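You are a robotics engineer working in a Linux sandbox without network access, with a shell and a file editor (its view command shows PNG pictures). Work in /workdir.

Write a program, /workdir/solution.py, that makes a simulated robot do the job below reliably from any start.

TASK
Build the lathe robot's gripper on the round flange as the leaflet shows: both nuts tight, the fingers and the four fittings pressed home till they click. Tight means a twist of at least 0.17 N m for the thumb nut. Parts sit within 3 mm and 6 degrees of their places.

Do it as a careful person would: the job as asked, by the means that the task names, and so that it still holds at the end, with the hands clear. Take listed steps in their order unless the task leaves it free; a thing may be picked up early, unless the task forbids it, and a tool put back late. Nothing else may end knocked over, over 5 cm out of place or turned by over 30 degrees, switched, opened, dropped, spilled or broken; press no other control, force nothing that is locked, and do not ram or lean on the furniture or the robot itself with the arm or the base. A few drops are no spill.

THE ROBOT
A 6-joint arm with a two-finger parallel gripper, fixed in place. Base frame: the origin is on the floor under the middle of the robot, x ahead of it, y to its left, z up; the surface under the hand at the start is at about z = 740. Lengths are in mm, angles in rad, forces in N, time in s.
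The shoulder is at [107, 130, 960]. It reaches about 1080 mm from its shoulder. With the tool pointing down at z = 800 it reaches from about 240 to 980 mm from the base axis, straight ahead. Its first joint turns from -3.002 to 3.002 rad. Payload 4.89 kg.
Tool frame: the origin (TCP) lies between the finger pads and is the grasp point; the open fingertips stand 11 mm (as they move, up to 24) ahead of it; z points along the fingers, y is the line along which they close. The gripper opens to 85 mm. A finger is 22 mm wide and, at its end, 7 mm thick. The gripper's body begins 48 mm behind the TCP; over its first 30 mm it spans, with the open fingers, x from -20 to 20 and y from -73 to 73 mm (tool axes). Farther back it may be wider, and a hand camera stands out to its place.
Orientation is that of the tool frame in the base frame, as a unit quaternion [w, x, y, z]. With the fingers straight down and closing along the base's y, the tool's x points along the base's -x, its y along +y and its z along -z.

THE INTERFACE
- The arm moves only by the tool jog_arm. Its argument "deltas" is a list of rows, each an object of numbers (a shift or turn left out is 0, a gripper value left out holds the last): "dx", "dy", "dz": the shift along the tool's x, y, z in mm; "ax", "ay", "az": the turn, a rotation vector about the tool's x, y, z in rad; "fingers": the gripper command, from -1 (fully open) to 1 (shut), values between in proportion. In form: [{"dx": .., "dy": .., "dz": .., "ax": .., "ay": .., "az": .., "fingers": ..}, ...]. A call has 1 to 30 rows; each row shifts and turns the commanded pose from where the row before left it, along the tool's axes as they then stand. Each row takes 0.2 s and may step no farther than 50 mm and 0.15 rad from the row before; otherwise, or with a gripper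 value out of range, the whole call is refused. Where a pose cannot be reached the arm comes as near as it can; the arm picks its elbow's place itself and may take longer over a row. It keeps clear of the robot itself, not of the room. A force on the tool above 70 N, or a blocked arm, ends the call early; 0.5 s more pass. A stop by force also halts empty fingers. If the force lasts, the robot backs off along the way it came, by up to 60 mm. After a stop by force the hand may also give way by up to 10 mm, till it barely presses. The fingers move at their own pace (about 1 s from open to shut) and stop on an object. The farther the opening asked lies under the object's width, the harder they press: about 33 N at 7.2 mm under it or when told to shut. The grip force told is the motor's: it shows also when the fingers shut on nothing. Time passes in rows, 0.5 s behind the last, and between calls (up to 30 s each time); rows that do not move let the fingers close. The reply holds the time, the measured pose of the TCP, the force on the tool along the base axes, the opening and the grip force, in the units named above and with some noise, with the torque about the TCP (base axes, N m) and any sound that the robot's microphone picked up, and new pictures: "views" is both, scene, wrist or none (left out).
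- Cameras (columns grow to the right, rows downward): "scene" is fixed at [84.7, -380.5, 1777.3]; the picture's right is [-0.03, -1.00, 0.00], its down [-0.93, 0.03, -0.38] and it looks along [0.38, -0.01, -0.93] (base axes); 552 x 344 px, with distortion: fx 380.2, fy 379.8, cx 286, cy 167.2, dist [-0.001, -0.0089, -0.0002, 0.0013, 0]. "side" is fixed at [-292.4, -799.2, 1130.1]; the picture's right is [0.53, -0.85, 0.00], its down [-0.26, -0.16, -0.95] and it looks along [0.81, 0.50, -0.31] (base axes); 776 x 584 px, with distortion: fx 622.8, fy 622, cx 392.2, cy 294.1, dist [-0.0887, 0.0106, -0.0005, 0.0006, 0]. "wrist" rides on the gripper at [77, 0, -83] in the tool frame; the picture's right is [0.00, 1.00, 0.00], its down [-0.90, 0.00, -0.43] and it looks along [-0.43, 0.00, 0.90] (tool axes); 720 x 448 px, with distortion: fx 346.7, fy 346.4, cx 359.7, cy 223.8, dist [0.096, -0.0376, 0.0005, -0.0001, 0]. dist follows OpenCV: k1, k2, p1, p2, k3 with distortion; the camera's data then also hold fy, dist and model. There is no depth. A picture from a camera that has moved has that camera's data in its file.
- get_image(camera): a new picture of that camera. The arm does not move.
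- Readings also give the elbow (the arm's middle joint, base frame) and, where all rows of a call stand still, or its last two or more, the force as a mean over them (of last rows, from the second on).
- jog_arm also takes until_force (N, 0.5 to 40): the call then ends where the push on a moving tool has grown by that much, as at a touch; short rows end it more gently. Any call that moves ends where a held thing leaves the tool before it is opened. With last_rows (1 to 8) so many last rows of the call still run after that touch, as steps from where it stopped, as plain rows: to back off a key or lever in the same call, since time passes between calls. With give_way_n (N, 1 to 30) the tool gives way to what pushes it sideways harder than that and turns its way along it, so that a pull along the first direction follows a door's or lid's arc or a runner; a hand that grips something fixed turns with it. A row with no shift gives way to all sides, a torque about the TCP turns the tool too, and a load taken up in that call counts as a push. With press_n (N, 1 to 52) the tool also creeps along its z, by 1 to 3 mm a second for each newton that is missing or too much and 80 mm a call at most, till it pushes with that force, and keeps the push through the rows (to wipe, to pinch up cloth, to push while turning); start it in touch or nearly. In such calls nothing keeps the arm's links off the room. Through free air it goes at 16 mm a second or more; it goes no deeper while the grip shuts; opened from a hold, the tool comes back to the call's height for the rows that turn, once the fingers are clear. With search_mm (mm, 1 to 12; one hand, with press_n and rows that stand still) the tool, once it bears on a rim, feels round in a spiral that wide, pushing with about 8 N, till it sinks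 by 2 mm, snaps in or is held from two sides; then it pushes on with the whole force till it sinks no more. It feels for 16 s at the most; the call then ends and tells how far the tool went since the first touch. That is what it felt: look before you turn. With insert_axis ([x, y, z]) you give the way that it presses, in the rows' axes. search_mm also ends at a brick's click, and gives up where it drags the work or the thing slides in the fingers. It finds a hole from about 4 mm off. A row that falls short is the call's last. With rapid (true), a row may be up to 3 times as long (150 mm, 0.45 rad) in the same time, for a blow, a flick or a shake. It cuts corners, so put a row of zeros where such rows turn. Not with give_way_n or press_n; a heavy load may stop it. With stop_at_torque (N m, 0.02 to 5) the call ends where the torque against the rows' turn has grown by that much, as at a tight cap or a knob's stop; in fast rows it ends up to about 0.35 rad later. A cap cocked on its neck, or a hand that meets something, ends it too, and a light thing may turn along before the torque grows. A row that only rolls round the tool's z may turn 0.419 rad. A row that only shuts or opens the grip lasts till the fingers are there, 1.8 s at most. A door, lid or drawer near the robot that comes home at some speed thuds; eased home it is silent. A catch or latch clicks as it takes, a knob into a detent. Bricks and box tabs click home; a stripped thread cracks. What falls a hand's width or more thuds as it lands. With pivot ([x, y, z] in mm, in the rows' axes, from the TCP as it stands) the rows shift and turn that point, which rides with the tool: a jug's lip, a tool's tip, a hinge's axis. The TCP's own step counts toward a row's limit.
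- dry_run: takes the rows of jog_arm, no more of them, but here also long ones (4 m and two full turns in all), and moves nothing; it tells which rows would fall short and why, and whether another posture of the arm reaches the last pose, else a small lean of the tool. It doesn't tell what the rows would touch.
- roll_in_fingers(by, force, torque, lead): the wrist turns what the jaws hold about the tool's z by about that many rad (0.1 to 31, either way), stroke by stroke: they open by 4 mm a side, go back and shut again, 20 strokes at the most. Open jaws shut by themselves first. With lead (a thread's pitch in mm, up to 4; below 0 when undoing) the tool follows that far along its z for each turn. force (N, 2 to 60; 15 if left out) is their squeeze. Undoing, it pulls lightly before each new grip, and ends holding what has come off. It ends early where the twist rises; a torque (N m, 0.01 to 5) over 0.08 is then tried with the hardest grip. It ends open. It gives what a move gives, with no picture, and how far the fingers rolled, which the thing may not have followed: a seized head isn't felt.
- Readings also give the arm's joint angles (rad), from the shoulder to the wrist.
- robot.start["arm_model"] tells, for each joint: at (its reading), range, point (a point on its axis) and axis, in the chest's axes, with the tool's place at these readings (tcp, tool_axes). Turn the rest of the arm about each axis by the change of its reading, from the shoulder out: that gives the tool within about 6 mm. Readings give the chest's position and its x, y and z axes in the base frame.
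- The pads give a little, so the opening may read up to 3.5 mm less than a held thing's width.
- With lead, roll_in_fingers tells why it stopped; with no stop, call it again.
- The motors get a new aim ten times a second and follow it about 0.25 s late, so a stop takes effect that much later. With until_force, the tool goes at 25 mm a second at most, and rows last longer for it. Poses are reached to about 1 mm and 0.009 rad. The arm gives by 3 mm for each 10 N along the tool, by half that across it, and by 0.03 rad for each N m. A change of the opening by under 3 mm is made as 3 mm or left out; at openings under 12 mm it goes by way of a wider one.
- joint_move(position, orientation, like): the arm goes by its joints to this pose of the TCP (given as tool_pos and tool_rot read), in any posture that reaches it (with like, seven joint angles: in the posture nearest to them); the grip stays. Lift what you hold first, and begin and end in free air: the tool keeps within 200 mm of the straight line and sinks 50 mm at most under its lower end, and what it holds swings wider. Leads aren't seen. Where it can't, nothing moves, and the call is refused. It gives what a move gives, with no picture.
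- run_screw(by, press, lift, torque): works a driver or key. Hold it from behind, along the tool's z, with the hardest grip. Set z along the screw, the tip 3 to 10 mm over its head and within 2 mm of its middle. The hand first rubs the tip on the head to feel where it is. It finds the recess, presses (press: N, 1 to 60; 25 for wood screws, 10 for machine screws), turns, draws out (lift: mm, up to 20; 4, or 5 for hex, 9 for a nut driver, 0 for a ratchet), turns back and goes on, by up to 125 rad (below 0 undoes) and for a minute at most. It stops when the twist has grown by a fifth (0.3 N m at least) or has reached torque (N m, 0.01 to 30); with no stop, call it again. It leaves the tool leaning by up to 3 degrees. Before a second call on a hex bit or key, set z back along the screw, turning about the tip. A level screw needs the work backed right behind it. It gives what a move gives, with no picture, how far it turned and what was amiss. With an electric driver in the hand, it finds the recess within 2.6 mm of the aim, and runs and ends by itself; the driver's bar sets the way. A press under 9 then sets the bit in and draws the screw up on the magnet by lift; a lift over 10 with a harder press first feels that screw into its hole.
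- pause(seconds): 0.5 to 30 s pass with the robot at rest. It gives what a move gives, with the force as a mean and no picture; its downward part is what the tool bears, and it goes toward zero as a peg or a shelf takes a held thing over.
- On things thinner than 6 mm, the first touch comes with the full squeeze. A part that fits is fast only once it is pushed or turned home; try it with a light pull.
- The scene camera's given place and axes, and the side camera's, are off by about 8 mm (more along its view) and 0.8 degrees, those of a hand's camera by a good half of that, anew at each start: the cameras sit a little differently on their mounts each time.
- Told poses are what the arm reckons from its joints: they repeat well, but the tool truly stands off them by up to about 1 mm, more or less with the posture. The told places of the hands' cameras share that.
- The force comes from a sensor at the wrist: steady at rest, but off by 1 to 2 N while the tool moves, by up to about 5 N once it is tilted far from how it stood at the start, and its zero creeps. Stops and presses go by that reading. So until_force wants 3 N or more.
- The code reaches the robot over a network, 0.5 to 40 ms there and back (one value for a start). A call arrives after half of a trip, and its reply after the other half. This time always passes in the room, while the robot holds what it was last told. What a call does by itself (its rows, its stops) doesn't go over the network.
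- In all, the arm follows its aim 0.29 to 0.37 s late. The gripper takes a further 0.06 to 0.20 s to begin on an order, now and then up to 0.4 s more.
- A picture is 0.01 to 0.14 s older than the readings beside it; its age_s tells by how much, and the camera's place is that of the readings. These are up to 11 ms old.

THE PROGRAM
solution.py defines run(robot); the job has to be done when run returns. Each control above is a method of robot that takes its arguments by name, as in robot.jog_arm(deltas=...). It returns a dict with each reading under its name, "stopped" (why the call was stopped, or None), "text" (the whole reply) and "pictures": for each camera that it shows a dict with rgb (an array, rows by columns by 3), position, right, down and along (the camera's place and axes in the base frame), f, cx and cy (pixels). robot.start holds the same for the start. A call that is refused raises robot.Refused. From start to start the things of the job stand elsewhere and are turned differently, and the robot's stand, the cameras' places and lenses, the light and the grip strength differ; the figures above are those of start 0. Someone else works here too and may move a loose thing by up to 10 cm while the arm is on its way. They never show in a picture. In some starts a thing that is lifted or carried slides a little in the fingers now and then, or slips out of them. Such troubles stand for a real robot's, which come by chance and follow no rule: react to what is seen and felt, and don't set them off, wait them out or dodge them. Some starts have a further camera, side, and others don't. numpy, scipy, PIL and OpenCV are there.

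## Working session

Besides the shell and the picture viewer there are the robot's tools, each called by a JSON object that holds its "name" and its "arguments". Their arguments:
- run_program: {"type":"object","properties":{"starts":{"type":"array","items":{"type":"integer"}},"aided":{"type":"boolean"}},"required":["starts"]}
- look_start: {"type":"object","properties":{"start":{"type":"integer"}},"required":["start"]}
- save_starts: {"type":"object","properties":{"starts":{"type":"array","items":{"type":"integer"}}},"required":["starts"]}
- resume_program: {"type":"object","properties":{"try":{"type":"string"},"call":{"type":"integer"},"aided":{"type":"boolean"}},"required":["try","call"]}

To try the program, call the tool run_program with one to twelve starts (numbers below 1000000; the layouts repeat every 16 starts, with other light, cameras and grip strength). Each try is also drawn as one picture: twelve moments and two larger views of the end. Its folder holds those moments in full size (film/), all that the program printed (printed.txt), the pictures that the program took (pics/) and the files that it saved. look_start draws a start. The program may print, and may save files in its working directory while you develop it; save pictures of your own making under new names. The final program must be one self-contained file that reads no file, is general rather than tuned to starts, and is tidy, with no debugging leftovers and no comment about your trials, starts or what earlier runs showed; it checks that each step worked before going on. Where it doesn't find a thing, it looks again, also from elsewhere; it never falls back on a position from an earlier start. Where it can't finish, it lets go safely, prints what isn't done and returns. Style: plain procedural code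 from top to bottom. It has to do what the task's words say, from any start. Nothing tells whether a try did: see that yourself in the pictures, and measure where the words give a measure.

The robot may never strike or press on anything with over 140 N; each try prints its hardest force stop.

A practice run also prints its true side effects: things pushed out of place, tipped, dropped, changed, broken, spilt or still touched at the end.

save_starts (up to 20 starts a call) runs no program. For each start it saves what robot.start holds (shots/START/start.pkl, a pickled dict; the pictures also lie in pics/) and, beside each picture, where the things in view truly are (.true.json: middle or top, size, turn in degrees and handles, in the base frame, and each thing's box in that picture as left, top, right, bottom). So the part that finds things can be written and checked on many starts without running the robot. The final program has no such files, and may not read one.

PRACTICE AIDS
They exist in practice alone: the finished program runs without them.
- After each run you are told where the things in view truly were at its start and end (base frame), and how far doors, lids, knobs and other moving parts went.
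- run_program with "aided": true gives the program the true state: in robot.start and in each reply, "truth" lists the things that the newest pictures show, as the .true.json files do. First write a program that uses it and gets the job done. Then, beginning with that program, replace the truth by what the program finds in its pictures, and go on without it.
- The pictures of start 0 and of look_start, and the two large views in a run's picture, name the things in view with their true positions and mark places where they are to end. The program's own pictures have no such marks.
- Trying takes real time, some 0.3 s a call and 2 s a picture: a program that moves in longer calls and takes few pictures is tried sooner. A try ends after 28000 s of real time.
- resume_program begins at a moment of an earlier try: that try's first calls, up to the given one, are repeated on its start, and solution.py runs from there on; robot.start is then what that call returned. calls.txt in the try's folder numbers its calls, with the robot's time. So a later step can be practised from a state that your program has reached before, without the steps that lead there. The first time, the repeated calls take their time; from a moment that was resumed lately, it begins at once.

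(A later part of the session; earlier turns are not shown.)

```bash
cd /workdir && cat src/a_geometry.py src/b_parts.py
```

```text
"""Build the air gripper on the round flange, in the leaflet's order.

Lengths are in mm, angles in rad. Poses are 4 x 4 matrices in the base frame. A part's own frame lies in the middle of
its foot, with z up and x pointing outward along the line of the studs. The flange's frame lies in the middle of its top.
"""
import cv2
import numpy as np
from numpy.linalg import inv, norm
from scipy.optimize import least_squares
from scipy.spatial import ConvexHull, KDTree
from scipy.spatial.transform import Rotation

UP = np.array([0.0, 0.0, 1.0])
S = {}  # what is known during the job: readings, calibration, where things are


class Trouble(Exception):
    """A step did not work."""


class Slipped(Exception):
    """The held part has left the fingers."""


# ---------------------------------------------------------------- geometry

def turn(vector):
    return Rotation.from_rotvec(vector).as_matrix()


def turn_of(rotation):
    return Rotation.from_matrix(rotation).as_rotvec()


def frame(position, rotation=np.eye(3)):
    T = np.eye(4)
    T[:3, :3], T[:3, 3] = rotation, position
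    return T


def upright(x, y, z, yaw=0.0):
    return frame([x, y, z], turn([0, 0, yaw]))


def raised(T, height):
    return frame(UP * height) @ T


def backed(T, distance):
    return T @ frame([0, 0, -distance])


def nudge(step):
    """A small change of pose: three shifts, and three turns given as arcs at a radius of 50 mm."""
    return frame(step[:3], turn(np.asarray(step[3:]) / 50))


def apply(T, points):
    return np.asarray(points, float) @ T[:3, :3].T + T[:3, 3]


def yaw_of(T):
    return np.arctan2(T[1, 0], T[0, 0])


def wrap(angle):
    return (angle + np.pi) % (2 * np.pi) - np.pi


def pointing_down(heading):
    """The tool's axes with the fingers down and the hand camera looking toward the heading."""
    c, s = np.cos(heading), np.sin(heading)
    return np.array([[-c, -s, 0], [-s, c, 0], [0, 0, -1.0]])


def swing(a, b):
    """The shortest turn, as a rotation vector, from one direction to another."""
    axis = np.cross(a, b) + [0, 1e-9, 0]
    return axis * np.arctan2(norm(axis), a @ b) / max(norm(axis), 1e-12)


# ---------------------------------------------------------------- shapes

def circle(d, z, x=0.0, y=0.0, n=24):
    a = (np.arange(n) + 0.5) * 2 * np.pi / n
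    r = d / 2 * (1 + np.pi ** 2 / (3 * n * n))
    return np.c_[x + r * np.cos(a), y + r * np.sin(a), np.full(n, float(z))]


def oblong(x0, x1, width, z):
    return np.array([[x0, -width / 2, z], [x1, -width / 2, z], [x1, width / 2, z], [x0, width / 2, z]], float)


def rounded(length, width, r, z):
    corners = []
    for k, (sx, sy) in enumerate(((1, 1), (-1, 1), (-1, -1), (1, -1))):
        a = np.linspace(0, np.pi / 2, 5) + k * np.pi / 2
        corners.append(np.c_[sx * (length / 2 - r) + r * np.cos(a), sy * (width / 2 - r) + r * np.sin(a), np.full(5, z)])
    return np.vstack(corners)


def rod(d, z0, z1, x=0.0, top=None, n=24):
    return circle(d, z0, x, n=n), circle(top or d, z1, x, n=n)


def block(x0, x1, width, z0, z1):
    return oblong(x0, x1, width, z0), oblong(x0, x1, width, z1)


def prism(outline, z0, z1):
    return tuple(np.c_[np.array(outline, float), np.full(len(outline), z)] for z in (z0, z1))


def shape(solids, marks=(), step=1.2):
    """A thing made of convex solids (each a lower and an upper outline) and of outlines marked on its top faces.

    Each row of its edges holds a point, the edge's direction, the normals of the two faces that meet there,
    whether the edge is sharp, and the length that the point stands for.
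    """
    lines, hulls = [], []
    for low, high in solids:
        side = np.cross(np.roll(low, -1, 0) - low, high - low)
        side /= norm(side, axis=1)[:, None]
        hulls.append((np.vstack([side, UP, -UP]), np.r_[(side * low).sum(1), high[0, 2], -low[0, 2]]))
        for i in range(len(low)):
            lines += [(high[i - 1], high[i], side[i - 1], UP, True), (low[i - 1], low[i], side[i - 1], -UP, True),
                      (low[i], high[i], side[i - 1], side[i], side[i - 1] @ side[i] < 0.8)]
    for ring in marks:
        lines += [(ring[i - 1], ring[i], UP, UP, True) for i in range(len(ring))]
    edges = []
    for a, b, first, second, sharp in lines:
        length = norm(b - a)
        n = int(length / step + 0.4) or 1
        points = a + np.outer((np.arange(n) + 0.5) / n, b - a)
        edges.append(np.c_[points, np.tile(np.r_[(b - a) / length, first, second, sharp, length / n], (n, 1))])
    edges = np.vstack(edges)
    cloud = np.vstack([edges[:, :3]] + [skin(low, high, 2.5 * step) for low, high in solids])
    top, cloud = cloud[:, 2].max(), cloud[np.unique(np.round(cloud / (2.5 * step)), axis=0, return_index=True)[1]]
    return dict(edges=edges[~seams(edges, hulls)], hulls=hulls, solids=solids, cloud=cloud, top=top)


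def seams(edges, hulls):
    """Which edge points are no edge to the eye, because another solid carries one of their faces on."""
    def inside(points):
        return np.any([(points @ normals.T < offsets).all(1) for normals, offsets in hulls], 0)
    flat = np.zeros(len(edges), bool)
    for face, other in ((edges[:, 6:9], edges[:, 9:12]), (edges[:, 9:12], edges[:, 6:9])):
        onward = other - face * (face * other).sum(1)[:, None]
        beyond = edges[:, :3] + 0.4 * onward / (norm(onward, axis=1)[:, None] + 1e-9)
        flat |= inside(beyond - 0.02 * face) & ~inside(beyond + 0.02 * face) & (norm(onward, axis=1) > 0.1)
    return flat


def skin(low, high, step):
    """Points all over the faces of a solid."""
    def between(a, b):
        return np.linspace(a, b, int(norm(b - a, axis=-1).max() / step) + 2).reshape(-1, 3)
    low, high = np.split(np.linspace([low, high], np.roll([low, high], 1, 1), int(norm(low[1] - low[0]) / step) + 3)
                         .swapaxes(0, 1).reshape(-1, 3), 2)
    return np.vstack([between(low, high), between(low, low.mean(0)), between(high, high.mean(0))])


def plate(height, marks):
    outline = rounded(126, 56, 8, 0)[:, :2]
    return shape([prism(outline, 0, height - 0.45)], marks + [circle(7, height - 0.4, x) for x in (-52, 52)], step=2)




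# ---------------------------------------------------------------- the parts, the fixtures and the hand

def pad_shape():
    lips = [prism([(-4.6, 0), (-4.6, 13), (-9.3, 13)], 0, 31.3), prism([(-4.6, 0), (-9.3, -13), (-4.6, -13)], 0, 31.3)]
    return shape([block(-4.6, 9, 26, 0, 31.3)] + lips, [circle(6.8, 31.3, 1.9)])


def valve_shape():
    return shape([rod(7.6, 0, 12), rod(13.6, 12, 22), rod(16, 22, 38.8)])


PORTS = {'orange fitting': (32, 52), 'brass nozzle': (-32, 52), 'red valve': (32, -52), 'blue valve': (-32, -52)}
RACK_HOLES = (-67.5, -22.5, 22.5, 67.5)
SHAPES = {
    'orange fitting': shape([rod(7.6, 0, 12), rod(14, 12, 49.2), rod(13.8, 49.2, 56.5)]),
    'brass nozzle': shape([rod(7.6, 0, 12), rod(16, 12, 27.5), rod(12, 27.5, 59), rod(12, 59, 77, top=4)]),
    'red valve': valve_shape(),
    'blue valve': valve_shape(),
    'spring': shape([rod(21.1, 0, 12.7)], [circle(16.7, 12.7)]),
    'housing': plate(30, [circle(36.6, 29.6)]),
    'piston': shape([rod(35.6, 0, 9.5), rod(10, 9.5, 35)]),
    'jaw guide': plate(24, [oblong(-33.8, 33.8, 25, 23.6)]),
    'wedge': shape([(oblong(-12, 12, 24, 0), oblong(-8.5, 8.5, 24, 15.7))], [circle(11, 15.7)]),
    'jaw': shape([(oblong(-7.7, 12.3, 24, 0), oblong(-12, 12.3, 24, 17)), block(-4.6, 9.3, 16, 17, 41.5)]),
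    'cover': plate(8, [oblong(13.3, 34.7, 17.7, 7.6), oblong(-34.7, -13.3, 17.7, 7.6)]),
    'nut': shape([rod(13.6, 0, 19.5), rod(22, 19.5, 32.1)], [circle(6.6, 33)]),
    'finger': shape([block(-12, 12, 28, 0, 20), block(4.2, 12, 28, 20, 47.6), rod(5.8, 20, 41.2, -3.7)]),
    'pad': pad_shape(),
    'flange': shape([block(-94, 94, 100, -36, -28), rod(156, -15, 0, n=48), rod(14, 0, 6), rod(6, 0, 76, -52), rod(6, 0, 76, 52)],
                    [circle(24, 0, x, y, n=32) for x, y in PORTS.values()], step=1.6),
    'rack': shape([block(-98, 98, 16, 0, 3), block(-84.5, 84.5, 30, 0, 17.2)], [circle(9, 17.2, x) for x in RACK_HOLES], step=2),
    'leaflet': shape([(oblong(-216, 216, 260, 0) + [0, 130, 0], oblong(-216, 216, 6, 255) + [0, 155, 0])], step=4),
}

# Each part's number, colour, and in how many turns it looks the same (0: it is round).
PARTS = {
    'housing': (1, 'grey', 2), 'jaw guide': (1, 'blue', 2), 'cover': (1, 'grey', 2),
    'orange fitting': (1, 'orange', 0), 'brass nozzle': (1, 'brass', 0), 'red valve': (1, 'red', 0), 'blue valve': (1, 'blue', 0),
    'spring': (1, 'grey', 0), 'piston': (1, 'grey', 0), 'wedge': (1, 'brass', 2), 'jaw': (2, 'grey', 1),
    'nut': (2, 'brass', 0), 'finger': (2, 'grey', 1), 'pad': (2, 'green', 1),
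}
PLATES = ('housing', 'jaw guide', 'cover')
EITHER_WAY_UP = ('spring', 'housing', 'cover', 'pad')
COLOURS = {'table': (-0.33, 0.03), 'grey': (0, 0), 'brass': (0.28, -1.1), 'green': (-0.93, -0.77), 'blue': (-0.6, 0.66),
           'red': (1.17, 0.03), 'wood': (0.28, -0.42), 'orange': (0.6, -0.87)}

FLANGE_HEIGHT, FLANGE_RADIUS = 36.0, 78.0
RINGS = shape([], [circle(24, 0, x, y, n=32) for x, y in PORTS.values()])


def mass_centre(kind):
    solids = [np.vstack(solid) for solid in SHAPES[kind]['solids']]
    return np.average([s.mean(0) for s in solids], 0, [ConvexHull(s).volume for s in solids])


def resting_faces(kind):
    """The planes on which a part can come to rest, as rows of outward normal and offset; its foot comes first."""
    centre, planes = mass_centre(kind), ConvexHull(np.vstack(sum(SHAPES[kind]['solids'], ()))).equations
    planes = planes[np.unique(planes.round(2) + 0.0, axis=0, return_index=True)[1]]
    heights = -planes[:, :3] @ centre - planes[:, 3]
    under = centre + planes[:, :3] * heights[:, None]
    steady = ((under @ planes[:, :3].T + planes[:, 3]).max(1) < 0.15) & (heights < 2 * heights.min() + 5)
    planes = planes[steady | (planes[:, 2] < -0.999)]
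    return planes[planes[:, 2].argsort()]


def resting(kind, plane):
    """The part tipped onto one of its faces, with its middle over the origin."""
    rotation = turn(swing(plane[:3], -UP))
    return frame([*-rotation[:2, 2] * SHAPES[kind]['top'] / 2, -plane[3]], rotation)


def fallen_rests(kind):
    """The ways of lying on the table that look different from each other and from standing."""
    rests, looks = [], []
    for plane in resting_faces(kind):
        x, y, z = plane[:3]
        look = [(0, 0), (x, y), (abs(x), abs(y))][PARTS[kind][2]] + (z,)
        if kind in EITHER_WAY_UP:
            look = look[0], abs(look[1]), abs(z)
        if all(norm(np.subtract(look, other)) > 0.08 for other in looks):
            looks.append(look)
            rests.append(resting(kind, plane))
    return rests[1:]


FALLEN = {kind: fallen_rests(kind) for kind in PARTS}


def fingertip(width):
    return np.interp(width, [0, 12, 21, 30, 42, 55, 68, 85], [24.1, 24.0, 23.6, 23.2, 21.7, 19.5, 16.5, 10.6])


def finger_boxes(width):
    """One finger at this opening as boxes in the tool's frame: half its width in x, then its spans in y and z."""
    y, z = width / 2, fingertip(width)
    return [(11, y, y + 7.5, z - 38, z), (8, y, y + 13, z - 38, z - 5), (20, y, y + 15, -70, z - 38),
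            (14, y, y + 32, -70, z - 44), (14, y, y / 2 + 51, -70, z - 58)]


def hand_boxes(width):
    """The hand at this opening, with its camera and plug, as boxes in the tool's frame: their middles and half sizes."""
    spans = [(-x, x, *sorted((side * y0, side * y1)), z0, z1) for x, y0, y1, z0, z1 in finger_boxes(width) for side in (-1, 1)]
    spans += [(-20, 20, -66 - width / 12, 66 + width / 12, -110, -48), (-38, 38, -40, 40, -150, -68),
              (0, 105, -17, 17, -135, -73), (-64, 0, -20, 20, -130, -78)]
    spans = np.array(spans, float)
    return (spans[:, 1::2] + spans[:, ::2]) / 2, (spans[:, 1::2] - spans[:, ::2]) / 2
```

```bash
cd /workdir && cat src/c_vision.py src/d_scene.py
```

```text
# ---------------------------------------------------------------- pictures

def make_view(picture, width=None):
    """A picture with its camera. A width (the gripper's opening) marks it as the hand camera's."""
    axes = Rotation.from_matrix(np.c_[picture['right'], picture['down'], picture['along']]).as_matrix()
    rgb = cv2.GaussianBlur(np.asarray(picture['rgb'], np.float32), (0, 0), 0.6)
    view = dict(picture=picture, width=width, told=frame(picture['position'], axes), rgb=rgb, clear=np.ones(rgb.shape[:2], np.uint8),
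                K=np.array([[picture['f'], 0, picture['cx']], [0, picture.get('fy', picture['f']), picture['cy']], [0, 0, 1]]),
                dist=np.array(picture.get('dist', np.zeros(5)), float))
    view['cam'] = view['told']
    if width is not None:
        view['cam'] = view['told'] @ S['correction']
        for side in (-1, 1):
            for half_x, y0, y1, z0, z1 in finger_boxes(width):
                corners = np.array([[x, side * y, z] for x in (-half_x, half_x) for y in (y0, y1) for z in (max(z0, -60), z1)])
                fill(view['clear'], project(view, S['mount'] @ S['correction'], corners), 0)
    return view


def project(view, cam, points):
    p = (points - cam[:3, 3]) @ cam[:3, :3]
    x, y = np.clip(p[:, :2] / np.maximum(p[:, 2:], 1.0), -1.3, 1.3).T
    k1, k2, p1, p2, k3 = view['dist'][:5]
    r2 = x * x + y * y
    g = 1 + r2 * (k1 + r2 * (k2 + r2 * k3))
    bent = np.c_[x * g + 2 * p1 * x * y + p2 * (r2 + 2 * x * x), y * g + p1 * (r2 + 2 * y * y) + 2 * p2 * x * y]
    return bent * np.diag(view['K'])[:2] + view['K'][:2, 2]


def ground(view, uv, z):
    """The points at height z that these pixels show."""
    p = cv2.undistortPoints(np.array(uv, float).reshape(-1, 1, 2), view['K'], view['dist'])[:, 0]
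    rays = np.c_[p, np.ones(len(p))] @ view['cam'][:3, :3].T
    return view['cam'][:3, 3] + rays * ((z - view['cam'][2, 3]) / np.minimum(rays[:, 2], -1e-3))[:, None]


def fill(mask, uv, value=1):
    cv2.fillConvexPoly(mask, cv2.convexHull(np.int32(np.round(uv * 16))), value, shift=4)


def sample(image, uv):
    uv = np.asarray(uv, np.float32)
    return cv2.remap(image, uv[..., 0], uv[..., 1], cv2.INTER_LINEAR, borderMode=cv2.BORDER_REPLICATE)


def in_sight(view, uv, border=4):
    h, w = view['clear'].shape
    u, v = np.round(uv).astype(int).T
    inside = (u >= border) & (v >= border) & (u < w - border) & (v < h - border)
    return inside & (view['clear'][np.clip(v, 0, h - 1), np.clip(u, 0, w - 1)] > 0)


def chroma(rgb):
    """Red over green and blue over green, as logarithms: light and shade drop out, a colour cast only shifts them."""
    t = np.log(rgb + 6)
    return np.stack([t[..., 0] - t[..., 1], t[..., 2] - t[..., 1]], -1)


# ---------------------------------------------------------------- fitting shapes to the edges in pictures

CHANCE = 0.2  # the share of a shape's edges that is found in a wrong place, too


def hidden_by(hulls, eye, points):
    hidden = np.zeros(len(points), bool)
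    for normals, offsets in hulls:
        rate = (points - eye) @ normals.T
        t = (offsets - 0.25 - normals @ eye) / np.where(rate == 0, 1e-9, rate)
        hidden |= np.where(rate < 0, t, 0).max(1) < np.where(rate >= 0, t, 1).min(1)
    return hidden


def seen_edges(model, view, cam):
    """The edge points that a camera (its pose in the model's frame) sees, their pixels, normals and lengths there."""
    e = model['edges']
    sight = cam[:3, 3] - e[:, :3]
    first, second = (e[:, 6:9] * sight).sum(1) > 0, (e[:, 9:12] * sight).sum(1) > 0
    e = e[np.where(e[:, 12] > 0, first | second, first != second)]
    e = e[~hidden_by(model['hulls'], cam[:3, 3], e[:, :3])]
    uv = project(view, cam, e[:, :3])
    along = project(view, cam, e[:, :3] + e[:, 3:6]) - uv
    size = norm(along, axis=1) + 1e-9
    ok = in_sight(view, uv)
    return e[ok, :3], uv[ok], (along[:, ::-1] * [-1, 1] / size[:, None])[ok], (size * e[:, 13])[ok]


def match_edges(view, uv, normal, reach):
    """How far along its normal the likeliest edge lies from each point (pixels), and how clear it is (0 to 1)."""
    s = np.arange(-reach - 1, reach + 1.01, 0.5)
    line = uv[:, None] + s[None, :, None] * normal[:, None]
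    profile = sum(sample(view['rgb'], line + k * normal[:, None, ::-1] * [1, -1]) for k in (-1, 0, 1)) / 3
    slope = norm((profile[:, 2:] - profile[:, :-2]) / (profile.mean(1, keepdims=True) + 25), axis=2)
    middle, s = slope[:, 1:-1], s[2:-2]
    merit = ((middle >= slope[:, :-2]) & (middle >= slope[:, 2:])) * middle / (middle + 0.15) * np.exp(-0.8 * (s / reach) ** 2)
    k = merit.argmax(1)
    a, b, c = (slope[np.arange(len(uv)), k + i] for i in range(3))
    offset = s[k] + 0.25 * np.clip((a - c) / (a - 2 * b + c - 1e-9), -1, 1)
    return offset, np.where(merit.max(1) > 0, b * b / (b * b + 0.06 ** 2), 0)


def fit(model, views, cameras, x, reaches=(6, 4, 3, 2, 2), prior=0.0):
    """Adjust x till the model's edges lie on those in the views; cameras(x) gives their poses in the model's frame.

    Returns x and the share of the model's edges that was found.
    """
    first = np.array(x, float)
    x, found = first.copy(), 0.0
    stiffness = np.eye(len(x)) * prior
    for reach in reaches:
        varied = [cameras(x + 0.01 * d) for d in np.eye(len(x))]
        rows = []
        for i, (view, cam) in enumerate(zip(views, cameras(x))):
            points, uv, normal, length = seen_edges(model, view, cam)
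            if len(points) > 5:
                slopes = [((project(view, cams[i], points) - uv) * normal).sum(1) / 0.01 for cams in varied]
                rows.append(np.column_stack([*match_edges(view, uv, normal, reach), length, *slopes]))
        if not rows:
            return x, 0.0
        rows = np.vstack(rows)
        offset, weight, J = rows[:, 0], rows[:, 1] * rows[:, 2], rows[:, 3:]
        step = np.zeros(len(x))
        for scale in (reach, reach / 2, reach / 4):
            w = weight / (1 + ((offset - J @ step) / scale) ** 2) ** 2
            step = np.linalg.solve(J.T @ (J * w[:, None]) + stiffness + 0.01 * np.eye(len(x)),
                                   J.T @ (w * offset) - stiffness @ (x - first))
        x += step
        found = (weight * np.exp(-(offset - J @ step) ** 2)).sum() / rows[:, 2].sum()
    return x, found


def fit_on_table(model, views, pose, reaches=(6, 4, 3, 2, 2)):
    """Slide and turn a thing on its support till it fits the views."""
    def posed(x):
        return upright(pose[0, 3] + x[0], pose[1, 3] + x[1], pose[2, 3], x[2] / 20) @ frame([0, 0, 0], pose[:3, :3])
    x, found = fit(model, views, lambda x: [inv(posed(x)) @ v['cam'] for v in views], np.zeros(3), reaches, prior=1.0)
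    return posed(x), found


def edge_maps(view):
    """For each of eight directions, how clear an edge across it is at each pixel."""
    if 'maps' not in view:
        level = 8 * cv2.GaussianBlur(view['rgb'], (0, 0), 3) + 200
        gx, gy = (cv2.Sobel(view['rgb'], -1, *order) / level for order in ((1, 0), (0, 1)))
        a, b, size = (gx * gx - gy * gy).sum(2), 2 * (gx * gy).sum(2), (gx * gx + gy * gy).sum(2) + 1e-9
        strength = np.sqrt(size) / (np.sqrt(size) + 0.08) * view['clear']
        view['maps'] = np.array([strength * (0.5 + (a * np.cos(t) + b * np.sin(t)) / size / 2) ** 3
                                 for t in np.arange(8) * np.pi / 4], np.float32)
    return view['maps']


def search(model, views, poses, radius, step):
    """Slide each pose to where the model's edges agree best with the views. Returns the poses, the best first."""
    s = np.arange(-radius, radius + 0.1, step)
    shifts = np.array([(x, y, 0) for x in s for y in s])
    results = []
    for pose in poses:
        total = np.zeros(len(shifts))
        for view in views:
            seen = seen_edges(model, view, inv(pose) @ view['cam'])
            stride = len(seen[0]) // 120 + 1
            points, uv, normal, length = (a[::stride] for a in seen)
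            rates = np.array([project(view, view['cam'], apply(pose, points) + d) - uv for d in np.eye(3)])
            u, v = np.rint(uv + np.tensordot(shifts, rates, 1)).astype(int).transpose(2, 0, 1)
            k = np.rint(np.arctan2(normal[:, 1], normal[:, 0]) * 8 / np.pi).astype(int) % 8
            h, w = view['clear'].shape
            total += (edge_maps(view)[k, np.clip(v, 0, h - 1), np.clip(u, 0, w - 1)] - CHANCE) @ length * stride
        results.append((total.max(), frame(shifts[total.argmax()]) @ pose))
    return [pose for _, pose in sorted(results, key=lambda r: -r[0])]


def spot_flange(view):
    """The flange's rough pose, from the four coloured rings round its ports, or None."""
    step, z = 3.0, S['table'] + FLANGE_HEIGHT
    s = np.arange(-1100, 1100, step)
    grid = np.dstack([*np.meshgrid(s, s, indexing='ij'), np.full((len(s), len(s)), z)])
    uv = project(view, view['cam'], grid.reshape(-1, 3))
    inside = in_sight(view, uv).reshape(len(s), -1)
    colour = chroma(sample(view['rgb'], uv.reshape(len(s), -1, 2)))
    around = [(cv2.medianBlur(np.uint8(np.clip(c * 100 + 128, 0, 255)), 15) - 128.0) / 100 for c in cv2.split(colour)]
    red, blue = (cv2.GaussianBlur(c, (0, 0), 1.5) - a for c, a in zip(cv2.split(colour), around))
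    signs = {'orange fitting': np.minimum(red, -blue), 'brass nozzle': -blue - red,
             'red valve': red + blue / 2, 'blue valve': 1.5 * np.minimum(blue, -red)}
    best, pose = 0.08, None
    for yaw in np.radians(np.arange(0, 360, 5)):
        shifts = -np.round(np.array(list(PORTS.values())) @ turn([0, 0, yaw])[:2, :2].T / step).astype(int)
        score = np.min([np.roll(signs[name] * inside, shift, (0, 1)) for name, shift in zip(PORTS, shifts)], 0)
        k = np.unravel_index(score.argmax(), score.shape)
        if score[k] > best:
            best, pose = score[k], upright(*grid[k], yaw)
    return pose




def calibrate(views, flange):
    """Find the flange's pose and how the hand camera sits on its mount, from views of the rings from all round."""
    middles = np.array([(x, y, 0.0) for x, y in PORTS.values()])
    pixels = []
    for view in views:
        tries = [flange @ upright(0, 0, 0, yaw) for yaw in np.radians([-4, -2, 0, 2, 4])]
        pose, _ = fit_on_table(RINGS, [view], search(RINGS, [view], tries, 27, 1.5)[0])
        pixels.append(project(view, view['cam'], apply(pose, middles)))

    def cameras(x):
        return [inv(flange @ upright(*x[:3], x[3] / 50)) @ view['told'] @ nudge(x[4:]) for view in views]

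    def misses(x):
        return np.ravel([project(view, cam, middles) - uv for view, cam, uv in zip(views, cameras(x), pixels)])

    x, found = fit(RINGS, views, cameras, least_squares(misses, np.zeros(10), loss='soft_l1').x, (4, 3, 2, 2))
    return flange @ upright(*x[:3], x[3] / 50), nudge(x[4:]), found


# ---------------------------------------------------------------- finding the things on the table

def colour_at(view, colour):
    """Where the view shows this colour."""
    if 'labels' not in view:
        tint = chroma(cv2.GaussianBlur(view['rgb'], (0, 0), 0.8)) - S['white']
        view['labels'] = norm(tint[:, :, None] - np.array(list(COLOURS.values()), np.float32), axis=3).argmin(2).astype(np.uint8)
    return (view['labels'] == list(COLOURS).index(colour)) & (view['clear'] > 0)


def grown(mask, pixels):
    return cv2.dilate(np.uint8(mask), np.ones((2 * pixels + 1,) * 2, np.uint8)) > 0


def outline(view, kind, pose, margin=0):
    """The pixels that a thing covers."""
    mask = np.zeros_like(view['clear'])
    for low, high in SHAPES[kind]['solids']:
        points = np.vstack([low + (high - low) * s for s in np.linspace(0, 1, 12 if kind == 'leaflet' else 2)])
        if kind == 'leaflet':
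            points = np.vstack([points + (np.roll(points, 1, 0) - points) * s for s in np.linspace(0, 1, 12)])
        points = apply(pose, points)
        points = points[(points - view['cam'][:3, 3]) @ view['cam'][:3, 2] > 10]
        if len(points) > 2:
            fill(mask, project(view, view['cam'], points))
    return grown(mask, margin)


def bare_table(views, x, y):
    """Over a grid in the flange's frame: its points, where some view shows bare table, and where only something else."""
    grid = np.dstack([*np.meshgrid(x, y), np.full((len(y), len(x)), -FLANGE_HEIGHT)])
    seen, bare = np.zeros(grid.shape[:2], bool), np.zeros(grid.shape[:2], bool)
    for view in views:
        uv = project(view, view['cam'], apply(S['flange'], grid.reshape(-1, 3)))
        inside = in_sight(view, uv).reshape(len(y), -1)
        seen |= inside
        bare |= inside & (sample(np.float32(colour_at(view, 'table')), uv.reshape(len(y), -1, 2)) > 0.5)
    return grid, bare, seen & ~bare


def find_leaflet(views):
    """The leaflet stands where a strip as long as it is hides the table, behind the flange."""
    step = 5.0
    grid, bare, hidden = bare_table(views, np.arange(-600, 601, step), np.arange(100, 460, step))
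    evidence = np.float32(hidden) - bare
    best, pose = 0.3, None
    for yaw in np.radians(np.arange(-30, 31, 1.0)):
        s = np.arange(-260, 261, step)
        a, b = (np.dstack(np.meshgrid(s, s)) @ turn([0, 0, yaw])[:2, :2]).transpose(2, 0, 1)
        inside = (abs(a) < 216) & (b > 0) & (b < 50)
        kernel = np.float32(np.where(inside, 1, -1.0 * ((abs(a) < 250) & (b > -40) & (b < 50))))
        score = cv2.filter2D(evidence, -1, kernel / abs(kernel).sum(), borderType=cv2.BORDER_CONSTANT)
        k = np.unravel_index(score.argmax(), score.shape)
        if score[k] > best:
            best, pose = score[k], S['flange'] @ upright(*grid[k], yaw)
    return pose


def note_table(views):
    """Note the table's edges, but for the far one, which may be out of sight, and a grid of spots that lie well inside them."""
    grid, bare, _ = bare_table(views, np.arange(-800, 801, 5.0), np.arange(-450, 551, 5.0))
    _, labels, sizes, _ = cv2.connectedComponentsWithStats(cv2.erode(np.uint8(bare), np.ones((3, 3), np.uint8)))
    grid = apply(S['flange'], grid)
    top = np.float32(grid[labels == 1 + sizes[1:, 4].argmax()][:, :2])
    S['edges'] = ConvexHull(cv2.boxPoints(cv2.minAreaRect(top))).equations
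    S['spots'] = grid[::4, ::4][inside_table(grid[::4, ::4]) > 90]
    S['edges'] = S['edges'][S['edges'][:, :2] @ S['flange'][:2, 1] < 0.7]


def inside_table(points):
    """How far points lie inside the table's edges."""
    return -(points[..., :2] @ S['edges'][:, :2].T + S['edges'][:, 2]).max(-1)


def over_table(view):
    """The pixels that have the table top behind them."""
    if 'table' not in view:
        h, w = view['clear'].shape
        uv = np.dstack(np.meshgrid(np.arange(4, w, 8), np.arange(4, h, 8)))
        view['table'] = cv2.resize(inside_table(ground(view, uv, S['table'])).reshape(len(uv), -1), (w, h)) > 0
    return view['table']


def middle_of(thing):
    return apply(thing['pose'], [0, 0, SHAPES[thing['kind']]['top'] / 2])


def cloud_of(kind, pose):
    return apply(pose, SHAPES[kind]['cloud'])


def loose(kind=None):
    return [t for t in S['things'] if not t.get('fixed') and kind in (None, t['kind'])]


def nearest(kind, point, within=np.inf):
    things = [t for t in loose(kind) if norm((middle_of(t) - point)[:2]) < within]
    return min(things, key=lambda t: norm((middle_of(t) - point)[:2]), default=None)


def missing(kind):
    return sum(t['kind'] == kind for t in S['things']) < (PARTS[kind][0] if kind in PARTS else 1)


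def forget(thing):
    S['things'] = [t for t in S['things'] if t is not thing]


def shown(view, kind, pose):
    """The share of a thing that lies in the view, clear of the fingers."""
    return in_sight(view, project(view, view['cam'], cloud_of(kind, pose)[::3])).mean()


def tinted(view, kind, pose, colour):
    """The share of a thing's outline that the view shows in this colour."""
    mask = outline(view, kind, pose) & (view['clear'] > 0)
    return colour_at(view, colour)[mask].sum() / (mask.sum() + 1)


def patches(view, colour):
    """The patches of a colour that lie on the table and belong to no known thing: their masks, middles (pixels) and areas (mm2)."""
    free = colour_at(view, colour) & over_table(view)
    for thing in S['things']:
        key = thing['kind'], thing['pose'].tobytes()
        if key not in view:
            view[key] = np.packbits(outline(view, thing['kind'], thing['pose'], 8 if thing['kind'] == 'leaflet' else 3))
        free = free & (np.unpackbits(view[key], count=free.size).reshape(free.shape) == 0)
    free = cv2.morphologyEx(np.uint8(free), cv2.MORPH_OPEN, np.ones((4, 4), np.uint8))
    count, labels, _, middles = cv2.connectedComponentsWithStats(np.uint8(grown(free, 3)))
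    for i in range(1, count):
        mask = (labels == i) & (free > 0)
        sight = ground(view, middles[i], S['table'] + 15)[0] - view['cam'][:3, 3]
        area = mask.sum() * ((sight @ view['cam'][:3, 2]) / view['K'][0, 0]) ** 2
        if 60 < area < 14000 and norm(sight) < 520 and colour_at(view, 'table')[grown(mask, 6) & ~grown(mask, 4)].mean() > 0.25:
            yield mask, middles[i], area


def cut_off(view, mask):
    rim = grown(mask, 3)
    return bool(not (view['clear'] & over_table(view))[rim].all() or rim[[0, -1]].any() or rim[:, [0, -1]].any())


def explain(views, view, mask, middle, kind, rest):
    """How well a patch is explained by a thing that rests in a given way: a mark from 0 to 1, and the thing's pose."""
    cloud, colour = cloud_of(kind, rest), PARTS[kind][1] if kind in PARTS else 'wood'
    length, height = np.ptp(cloud[:, :2], axis=0).max(), cloud[:, 2].max()
    alike = 1 if abs(rest[2, 2]) < 0.99 else PARTS[kind][2] if kind in PARTS else 2
    spot = ground(view, middle, S['table'] + 0.65 * height)[0]
    yaws = np.linspace(0, 2 * np.pi / alike, int(np.clip(0.75 * length, 24, 60) / alike), endpoint=False) if alike else [0]
    tries = [upright(*spot[:2], S['table'], yaw) @ rest for yaw in yaws]
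    others = [v for v in views if v is not view and shown(v, kind, tries[0]) > 0.9 and tinted(v, kind, tries[0], colour) > 0.1]
    chosen = [view] + sorted(others, key=lambda v: norm(v['cam'][:3, 3] - spot))[:2]
    large, results = length > 100, []
    if large:
        tries = [frame(T[:3, 3], turn([0, 0, yaw]) @ T[:3, :3]) for T in search(SHAPES[kind], chosen, tries, 36, 3)[:3]
                 for yaw in np.radians((-3, -1.5, 0, 1.5, 3))]
    for pose in search(SHAPES[kind], chosen, tries, *((10, 1) if large else (14, 1.4)))[:2 if large else 5]:
        pose, found = fit_on_table(SHAPES[kind], chosen, pose, (4, 3, 2, 2) if large else (3, 2, 2))
        inside = outline(view, kind, pose)
        mark = found * grown(inside, 1)[mask].mean() * min(1, 4 * mask.sum() / (inside.sum() + 1))
        results.append((mark * min(1, max(shown(v, kind, pose) for v in chosen) / 0.7), pose))
    return max(results, key=lambda r: r[0])


def identify(views, view, mask, middle, kinds, thorough):
    """The thing, of these kinds, that explains a patch best. Standing things, and kinds that are still missing, are preferred."""
    things = []
    for fallen in (False, True):
        for kind in kinds:
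            doubt = 0.06 * (not missing(kind)) + (0.12 if kind in PLATES else 0.04) * fallen
            for rest in FALLEN.get(kind, []) if fallen else [np.eye(4)]:
                mark, pose = explain(views, view, mask, middle, kind, rest)
                things.append(dict(kind=kind, pose=pose, mark=mark - doubt, fixed=kind == 'rack'))
        best = max(things, key=lambda t: t['mark'])
        if best['mark'] > (0.68 if thorough else 0.5):
            break
    S.setdefault('ranks', []).append(sorted(things, key=lambda t: -t['mark'])[:3])  #DEV
    return best


def take_stock(views, target=None):
    """Add to the known things whatever lies unexplained in these views; what lies near the target gets most care."""
    for large in (True, False):
        for colour in list(COLOURS)[1:]:
            kinds = [k for k in PARTS if PARTS[k][1] == colour and (k in PLATES) == large] + ['rack'] * (large and colour == 'wood')
            kinds = [k for k in kinds if sum(t['kind'] == k and t.get('fixed', False) for t in S['things']) < PARTS.get(k, [1])[0]]
            tried = []
            while kinds:
                todo = [(cut_off(view, mask), -area, i, mask, middle) for i, view in enumerate(views)
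                        for mask, middle, area in patches(view, colour)
                        if (area > 2000 if large else area < 2400) and (i, *middle.round()) not in tried]
                if not todo:
                    break
                _, _, i, mask, middle = min(todo, key=lambda p: p[:3])
                tried.append((i, *middle.round()))
                thorough = target is not None and norm(ground(views[i], middle, target[2])[0] - target) < 40
                thing = identify(views, views[i], mask, middle, kinds, thorough)
                if thing['mark'] > 0.33:
                    S['things'].append(thing)
        if large:
            look_in_rack(views)


def look_in_rack(views):
    """Find out which of the missing fittings stand in the rack's holes."""
    for pose in [t['pose'] @ frame([x, 0, 5]) for t in S['things'] if t['kind'] == 'rack' for x in RACK_HOLES]:
        things = []
        for kind in [k for k in PORTS if all(t['kind'] != k for t in S['things']) and not nearest(None, pose[:3, 3], 5)]:
            chosen = [v for v in views if shown(v, kind, pose) > 0.9]
            tint = max([tinted(v, kind, pose, PARTS[kind][1]) for v in chosen], default=0)
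            things.append(dict(kind=kind, pose=pose, mark=fit_on_table(SHAPES[kind], chosen, pose, (2, 2))[1] + min(tint, 0.2)))
        S['things'] += [t for t in sorted(things, key=lambda t: t['mark'])[-1:] if t['mark'] > 0.56]


def review(views, target=None):
    """Bring the known things up to date with the last of these views. The target is identified anew in any case."""
    view, doubted = views[-1], []
    for thing in loose():
        kind, pose = thing['kind'], thing['pose']
        if thing is target or (shown(view, kind, pose) > 0.9 and norm(pose[:3, 3] - view['cam'][:3, 3]) < 450
                               and fit_on_table(SHAPES[kind], [view], pose, (4, 2))[1] < 0.3):
            doubted.append(thing)
            forget(thing)
    take_stock(views, target and middle_of(target))
    for thing in doubted:
        if thing is not target and not nearest(None, middle_of(thing), 20):
            if tinted(view, thing['kind'], thing['pose'], 'table') < (0.8 if PARTS[thing['kind']][1] == 'grey' else 0.6):
                S['things'].append(thing)
```

```bash
cd /workdir && cat src/e_arm.py src/f_find.py
```

```text
# ---------------------------------------------------------------- the arm's reach and its room to move

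def posture(T):
    """For a tool pose: the first and last joint's angles, the arm's stretch, and its joints from the hand to the elbow."""
    wrist = apply(T, [0, 0, -242])
    away = wrist - S['shoulder']
    first = np.arctan2(away[1], away[0]) - np.arcsin(min(1.0, 134 / norm(away[:2])))
    side = np.array([-np.sin(first), np.cos(first), 0])
    across = np.cross(T[:3, 2], side)
    bend = wrist - 100 * across / norm(across)
    arm = bend - 134 * side - S['shoulder']
    stretch = norm(arm)
    along = (stretch ** 2 + 425 ** 2 - 392 ** 2) / (2 * stretch)
    elbow = S['shoulder'] + (along * arm + np.sqrt(max(425 ** 2 - along ** 2, 0)) * np.cross(arm, side)) / stretch
    joints = [apply(T, [0, 0, -125]), wrist, bend, bend - 127 * side, elbow]
    return first, np.arctan2(T[:3, 0] @ side, T[:3, 1] @ side), stretch, joints


def reachable(T):
    first, last, stretch, _ = posture(T)
    return abs(first) < 2.9 and abs(last) < 2.95 and 200 < stretch < 802


def drawn_in(T):
    """The pose, moved toward the robot as far as the arm's length calls for."""
    inward = (S['shoulder'] - T[:3, 3]) * [1, 1, 0]
    for _ in range(150):
        if posture(T)[2] < 802:
            break
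        T = frame(3 * inward / norm(inward)) @ T
    return T


def obstacles(but=None):
    return np.vstack([cloud_of(t['kind'], t['pose']) for t in S['things'] if t is not but])


def box_gap(points, middles, halves):
    d = abs(points[:, None] - middles) - halves
    return (norm(np.maximum(d, 0), axis=2) + np.minimum(d.max(2), 0)).min(initial=99)


def room(T, width, points):
    """The least gap between these points and the hand and arm, with the tool at this pose."""
    local = apply(inv(T), points)
    gap = box_gap(local[(abs(local - [20, 0, -60]) < 125).all(1)], *hand_boxes(width))
    joints = posture(T)[3]
    high = points[points[:, 2] > min(j[2] for j in joints) - 100]
    for a, b in zip(joints, joints[1:]):
        s = np.clip((high - a) @ (b - a) / norm(b - a) ** 2, 0, 1)
        gap = min(gap, norm(high - a - s[:, None] * (b - a), axis=1).min(initial=999) - 62)
    return gap


def lowest(T, width):
    """The height of the hand's lowest point over the table."""
    middles, halves = hand_boxes(width)
    hand = (apply(T, middles)[:, 2] - halves @ abs(T[2, :3])).min()
    return min(hand, min(j[2] for j in posture(T)[3]) - 75) - S['table']


def part_room(kind, pose, points):
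    """The least gap between these points and the box round a part."""
    low, high = SHAPES[kind]['cloud'].min(0), SHAPES[kind]['cloud'].max(0)
    local = apply(inv(pose), points)
    return box_gap(local[(abs(local) < 160).all(1)], (low + high)[None] / 2, (high - low)[None] / 2)


def between(A, B):
    """Poses from one to another, a row apart, with the hand turning the way that its last joint allows."""
    ends = []
    for T in (A, B):
        first, last = posture(T)[:2]
        lean = swing(-UP, T[:3, 2])
        level = turn(-lean) @ T[:3, :3]
        ends.append(np.r_[T[:3, 3], lean, first - last + wrap(np.arctan2(-level[1, 0], -level[0, 0]) - first + last)])
    step = ends[1] - ends[0]
    count = int(max(norm(step[:3]) / 40, (norm(step[3:6]) + abs(step[6])) / 0.135) + 0.999)
    return [frame(p[:3], turn(p[3:6]) @ pointing_down(p[6])) for p in np.linspace(*ends, count + 1)[1:]]


def route(goal):
    """A way to the goal: up, across and down, as low as there is room. A load, which may slide or fall, is raised late."""
    start, points, held = S['aim'], obstacles(), S['held']
    level, sag = (start[2, 3], held['grip']['reach'] / 2) if held else (max(start[2, 3], goal[2, 3]), 0)

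    def gap(T, slide=0):
        free = min(room(T, S['opening'], points), lowest(T, S['opening']))
        if held:
            pose = raised(T @ held['pose'], -slide)
            free = min(free, part_room(held['kind'], pose, points) - 3, cloud_of(held['kind'], pose)[:, 2].min() - S['table'])
        return free

    def chain(corners):
        return [T for a, b in zip(corners, corners[1:]) for T in between(a, b)]

    first, last = (raised(T, level - T[2, 3]) for T in (start, goal))
    front = frame([*apply(S['flange'], [0, -80, 0])[:2], level], goal[:3, :3])
    best, leeways = (-99, None), [max(0, 14 - gap(T)) for T in (start, goal)]
    for corners in ([first, last], [first, front, last]):
        poses, lifts = [first] + chain(corners), [0]
        for T in poses:
            lifts.append(next((h for h in range(lifts[-1], 300, 10) if gap(drawn_in(raised(T, h)), sag) > 12), lifts[-1]))
        top = max(lifts[-1], goal[2, 3] - level)
        poses = [drawn_in(raised(T, h if held else top)) for T, h in zip(poses, lifts[2:-1] + [top, top])]
        up, across, down = between(start, poses[0]), chain(poses), between(poses[-1], goal)
        least = min([gap(T) + leeways[0] for T in up] + [gap(T) for T in across] + [gap(T) + leeways[1] for T in down], default=99)
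        best = max(best, (least, (up, across, down)), key=lambda b: b[0])
        if least > 9:
            break
    if best[0] < 3:
        raise Trouble('there is no free way for the arm')
    return best[1]


# ---------------------------------------------------------------- moving

GIVE = np.array([0.15, 0.15, 0.4])  # mm for each newton


def heard(reply):
    S['reply'] = reply
    S['clicks'] += any(line.startswith('heard') and 'snap' in line for line in reply['text'].splitlines())
    log('   ', reply['t'], tool_pose()[:3, 3].round(1), reply['wrist_force'], reply['grip_width'], (reply['stopped'] or '')[:60], extra(reply))  #DEV
    return reply


def tool_pose():
    w, x, y, z = S['reply']['tool_rot']
    return frame(S['reply']['tool_pos'], Rotation.from_quat([x, y, z, w]).as_matrix())


def jog(poses, **options):
    """Run through the poses. Returns why the arm stopped early, or None."""
    for i in range(0, len(poses), 30):
        rows = []
        for T in poses[i:i + 30]:
            step = inv(S['aim']) @ T
            rows.append(dict(zip(('dx', 'dy', 'dz', 'ax', 'ay', 'az'), map(float, np.r_[step[:3, 3], turn_of(step[:3, :3])]))))
            S['aim'] = T
        reply = heard(S['robot'].jog_arm(deltas=rows, **options))
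        miss = inv(S['aim']) @ tool_pose()
        if reply['stopped'] or 'press_n' in options or norm(miss[:3, 3]) > 2 or norm(turn_of(miss[:3, :3])) > 0.03:
            S['aim'] = frame(-GIVE * reply['wrist_force']) @ tool_pose()
        if S['held'] and (reply['grip_width'] < S['opening'] - 5 or 'left the tool' in (reply['stopped'] or '')):
            raise Slipped
        if reply['stopped']:
            return reply['stopped']
    return None


def move(goal, **options):
    return jog(between(S['aim'], goal), **options)


def travel(goal):
    """Go to a pose by a free way. With a load, or after a stop, the hand comes down by touch and stays short of what it meets."""
    for again in (False, True, True):
        up, across, down = route(goal)
        wary = dict(until_force=6) if again or S['held'] else {}
        if not jog(up) and not jog(across, **(wary if again else {})):
            if not jog(down, **wary):
                return
            if wary:
                log('TOUCHED ON THE WAY DOWN')  #DEV
                move(drawn_in(raised(tool_pose(), 20)))
                return
        log('STOPPED ON THE WAY')  #DEV
        move(drawn_in(raised(tool_pose(), 60)))
    raise Trouble('the arm was stopped on its way')


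def settle(goal, **options):
    """Go to a pose nearby, and take out what the arm misses it by. Returns why the arm stopped early, or None."""
    stopped = move(goal, **options)
    for _ in range(0 if stopped else 3):
        now = tool_pose()
        shift, twist = goal[:3, 3] - now[:3, 3], turn_of(goal[:3, :3] @ now[:3, :3].T)
        shift, twist = shift * (abs(shift) > 0.65), twist * (abs(twist) > 0.006)
        if not shift.any() and not twist.any():
            break
        S['aim'] = frame(goal[:3, 3] - shift, turn(-twist) @ goal[:3, :3])
        move(goal)
    return stopped


def open_to(width):
    S['opening'] = float(np.clip(width, 0, 85))
    heard(S['robot'].jog_arm(deltas=[dict(fingers=1 - S['opening'] / 42.5)]))


def photo():
    view = make_view(S['robot'].get_image(camera='wrist')['pictures']['wrist'], S['reply']['grip_width'])
    view['tool'] = view['told'] @ inv(S['mount'])
    keep(view)  #DEV
    return view


def looking(point, heading, elevation, distance):
    """The tool's pose at which the hand camera has this point in the middle of its picture."""
    slant = np.radians(elevation) - np.arcsin(S['mount'][2, 2])
    aim = frame(point, pointing_down(heading) @ turn([0, slant, 0]))
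    return aim @ frame(-S['mount'][:3, 3] - distance * S['mount'][:3, 2])


def look_at(point, heading, elevation=70, distance=200):
    """Take a picture of a place, from the free and reachable stand that is nearest to the one asked for."""
    points = obstacles()
    stands = [(abs(dh) + abs(de) / 40 + dd / 80, looking(point, heading + dh, elevation + de, distance + dd))
              for dh in np.arange(-3, 3.1, 0.5) for de in (0, -12, 12, -24, -36) for dd in (0, 40, 90, 160)]
    for _, T in sorted(stands, key=lambda s: s[0]):
        if reachable(T) and T[2, 2] < -0.75 and room(T, S['opening'], points) > 18 and lowest(T, S['opening']) > 55:
            travel(T)
            return photo()
    raise Trouble('there is no stand to look from')


def outward(point):
    return np.arctan2(*(point - S['shoulder'])[1::-1])


# ---------------------------------------------------------------- getting to know the table

# Places that the hand camera is aimed at, in the flange's frame: for its calibration (with heading, elevation and distance),
# and to see the whole table.
ROUND_FLANGE = ((-130, 0, 0, 65, 250), (130, 0, 0, 65, 250), (0, 0, 0, 45, 240), (0, 0, 1.6, 65, 240),
                (0, -30, 1.6, 90, 240), (0, -30, -1.6, 90, 240), (0, 0, -1.6, 65, 240))
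OVER_TABLE = ((0, -100), (-350, -90), (-400, 160), (-150, 150), (150, 150), (400, 160), (370, -90))


def find_flange():
    """The flange's rough pose and a view of it from above. While no camera shows it, the arm swings aside."""
    start, pictures, shoulder = S['aim'], S['reply']['pictures'], frame(S['shoulder'])
    for angle in (0, 0.5, -0.5, 1.0, -1.0):
        if angle:
            move(shoulder @ upright(0, 0, 0, angle) @ inv(shoulder) @ start)
            pictures = {name: S['robot'].get_image(camera=name)['pictures'][name] for name in pictures}
        for picture in pictures.values():
            flange = spot_flange(make_view(picture))
            if flange is not None:
                move(drawn_in(looking(flange[:3, 3], yaw_of(flange) + np.pi / 2, 90, 345)))
                view = photo()
                flange = spot_flange(view)
                if flange is not None:
                    return flange, view
    raise Trouble('the flange was not found')


def get_bearings():
    """Calibrate the hand camera on the flange, then find the leaflet and the parts."""
    flange, view = find_flange()
    views = [view]
    for x, y, heading, elevation, distance in ROUND_FLANGE:
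        move(drawn_in(looking(apply(flange, [x, y, 0]), yaw_of(flange) + np.pi / 2 + heading, elevation, distance)))
        views.append(photo())
    S['flange'], S['correction'], found = calibrate(views, flange)
    log('calibrated', S['flange'][:3, 3], S['correction'][:3, 3], found)  #DEV
    if found < 0.4:
        raise Trouble('the flange could not be measured')
    S['table'] = S['flange'][2, 3] - FLANGE_HEIGHT
    views = [make_view(v['picture'], v['width']) for v in views]
    steel = apply(S['flange'], circle(60, 0))
    S['white'] = np.median(np.vstack([chroma(sample(v['rgb'], project(v, v['cam'], steel)[None]))[0] for v in views]), 0)
    note_fixtures(views)
    open_to(0)
    wide = [look_over(x, y) for x, y in OVER_TABLE]
    note_fixtures(views + wide)
    note_table(views + wide)
    take_stock(views[:1] + wide)
    log_things()  #DEV


def note_fixtures(views):
    poses = dict(flange=S['flange'], leaflet=find_leaflet(views))
    S['things'] = [dict(kind=kind, pose=pose, fixed=True) for kind, pose in poses.items() if pose is not None]


def look_over(x, y, heading=0.0, elevation=80, distance=340):
    return look_at(apply(S['flange'], [x, y, -FLANGE_HEIGHT]), yaw_of(S['flange']) + np.pi / 2 + heading, elevation, distance)


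def overview():
    """Two pictures of the work from above, to tell later what has fallen on it."""
    return [dict(look_over(x, -25, 0, 90, 320), aim=S['aim']) for x in (-60, 60)]


def standing(thing):
    return thing['pose'][2, 2] > 0.99


def look_round(kind, spot):
    """Look over the surroundings of a spot, from more sides while a part of this kind is missing."""
    views = []
    for heading in (0, 1.6, -1.6):
        if missing(kind):
            views.append(look_at(spot, outward(spot) + heading, 80, 290))
            review(views)


def inspect(thing):
    """Look closely at where a thing was last seen, and from a second side if it is not plainly there. Returns the views."""
    spot = middle_of(thing)
    views = [look_at(spot, outward(spot), 62, 190)]
    review(views, thing)
    seen = nearest(None, spot, 30)
    if not seen:
        look_round(thing['kind'], spot)
    elif seen['mark'] < 0.55 or seen['kind'] != thing['kind'] or not standing(seen):
        views.append(look_at(spot, outward(spot) + 1.4, 78, 200))
        review(views, seen)
    return views


def locate(kind, near):
    """A part of this kind that has just been seen from close by, and those views. A missing part is searched for."""
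    stands = [(x, y, *way) for way in ((1.2, 85, 300), (-1.2, 60, 300), (0, 55, 260), (3.1, 88, 260)) for x, y in OVER_TABLE]
    checked = []
    for _ in range(60):
        thing = nearest(kind, near)
        suspects = [t for t in loose() if PARTS[t['kind']][1] == PARTS[kind][1] and t['mark'] < 0.55
                    and all(norm(middle_of(t) - spot) > 30 for spot in checked)]
        if thing:
            views = inspect(thing)
            thing = nearest(kind, middle_of(thing), 30)
            if thing:
                show('first', kind, views, thing['pose'], thing['mark'], ranks())  #DEV
                return thing, views
            log('GONE', kind)  #DEV
        elif suspects:
            checked.append(middle_of(suspects[0]))
            inspect(suspects[0])
        elif stands:
            review([look_over(*stands.pop(0))])
        else:
            break
    raise Trouble('the %s was not found' % kind)
```

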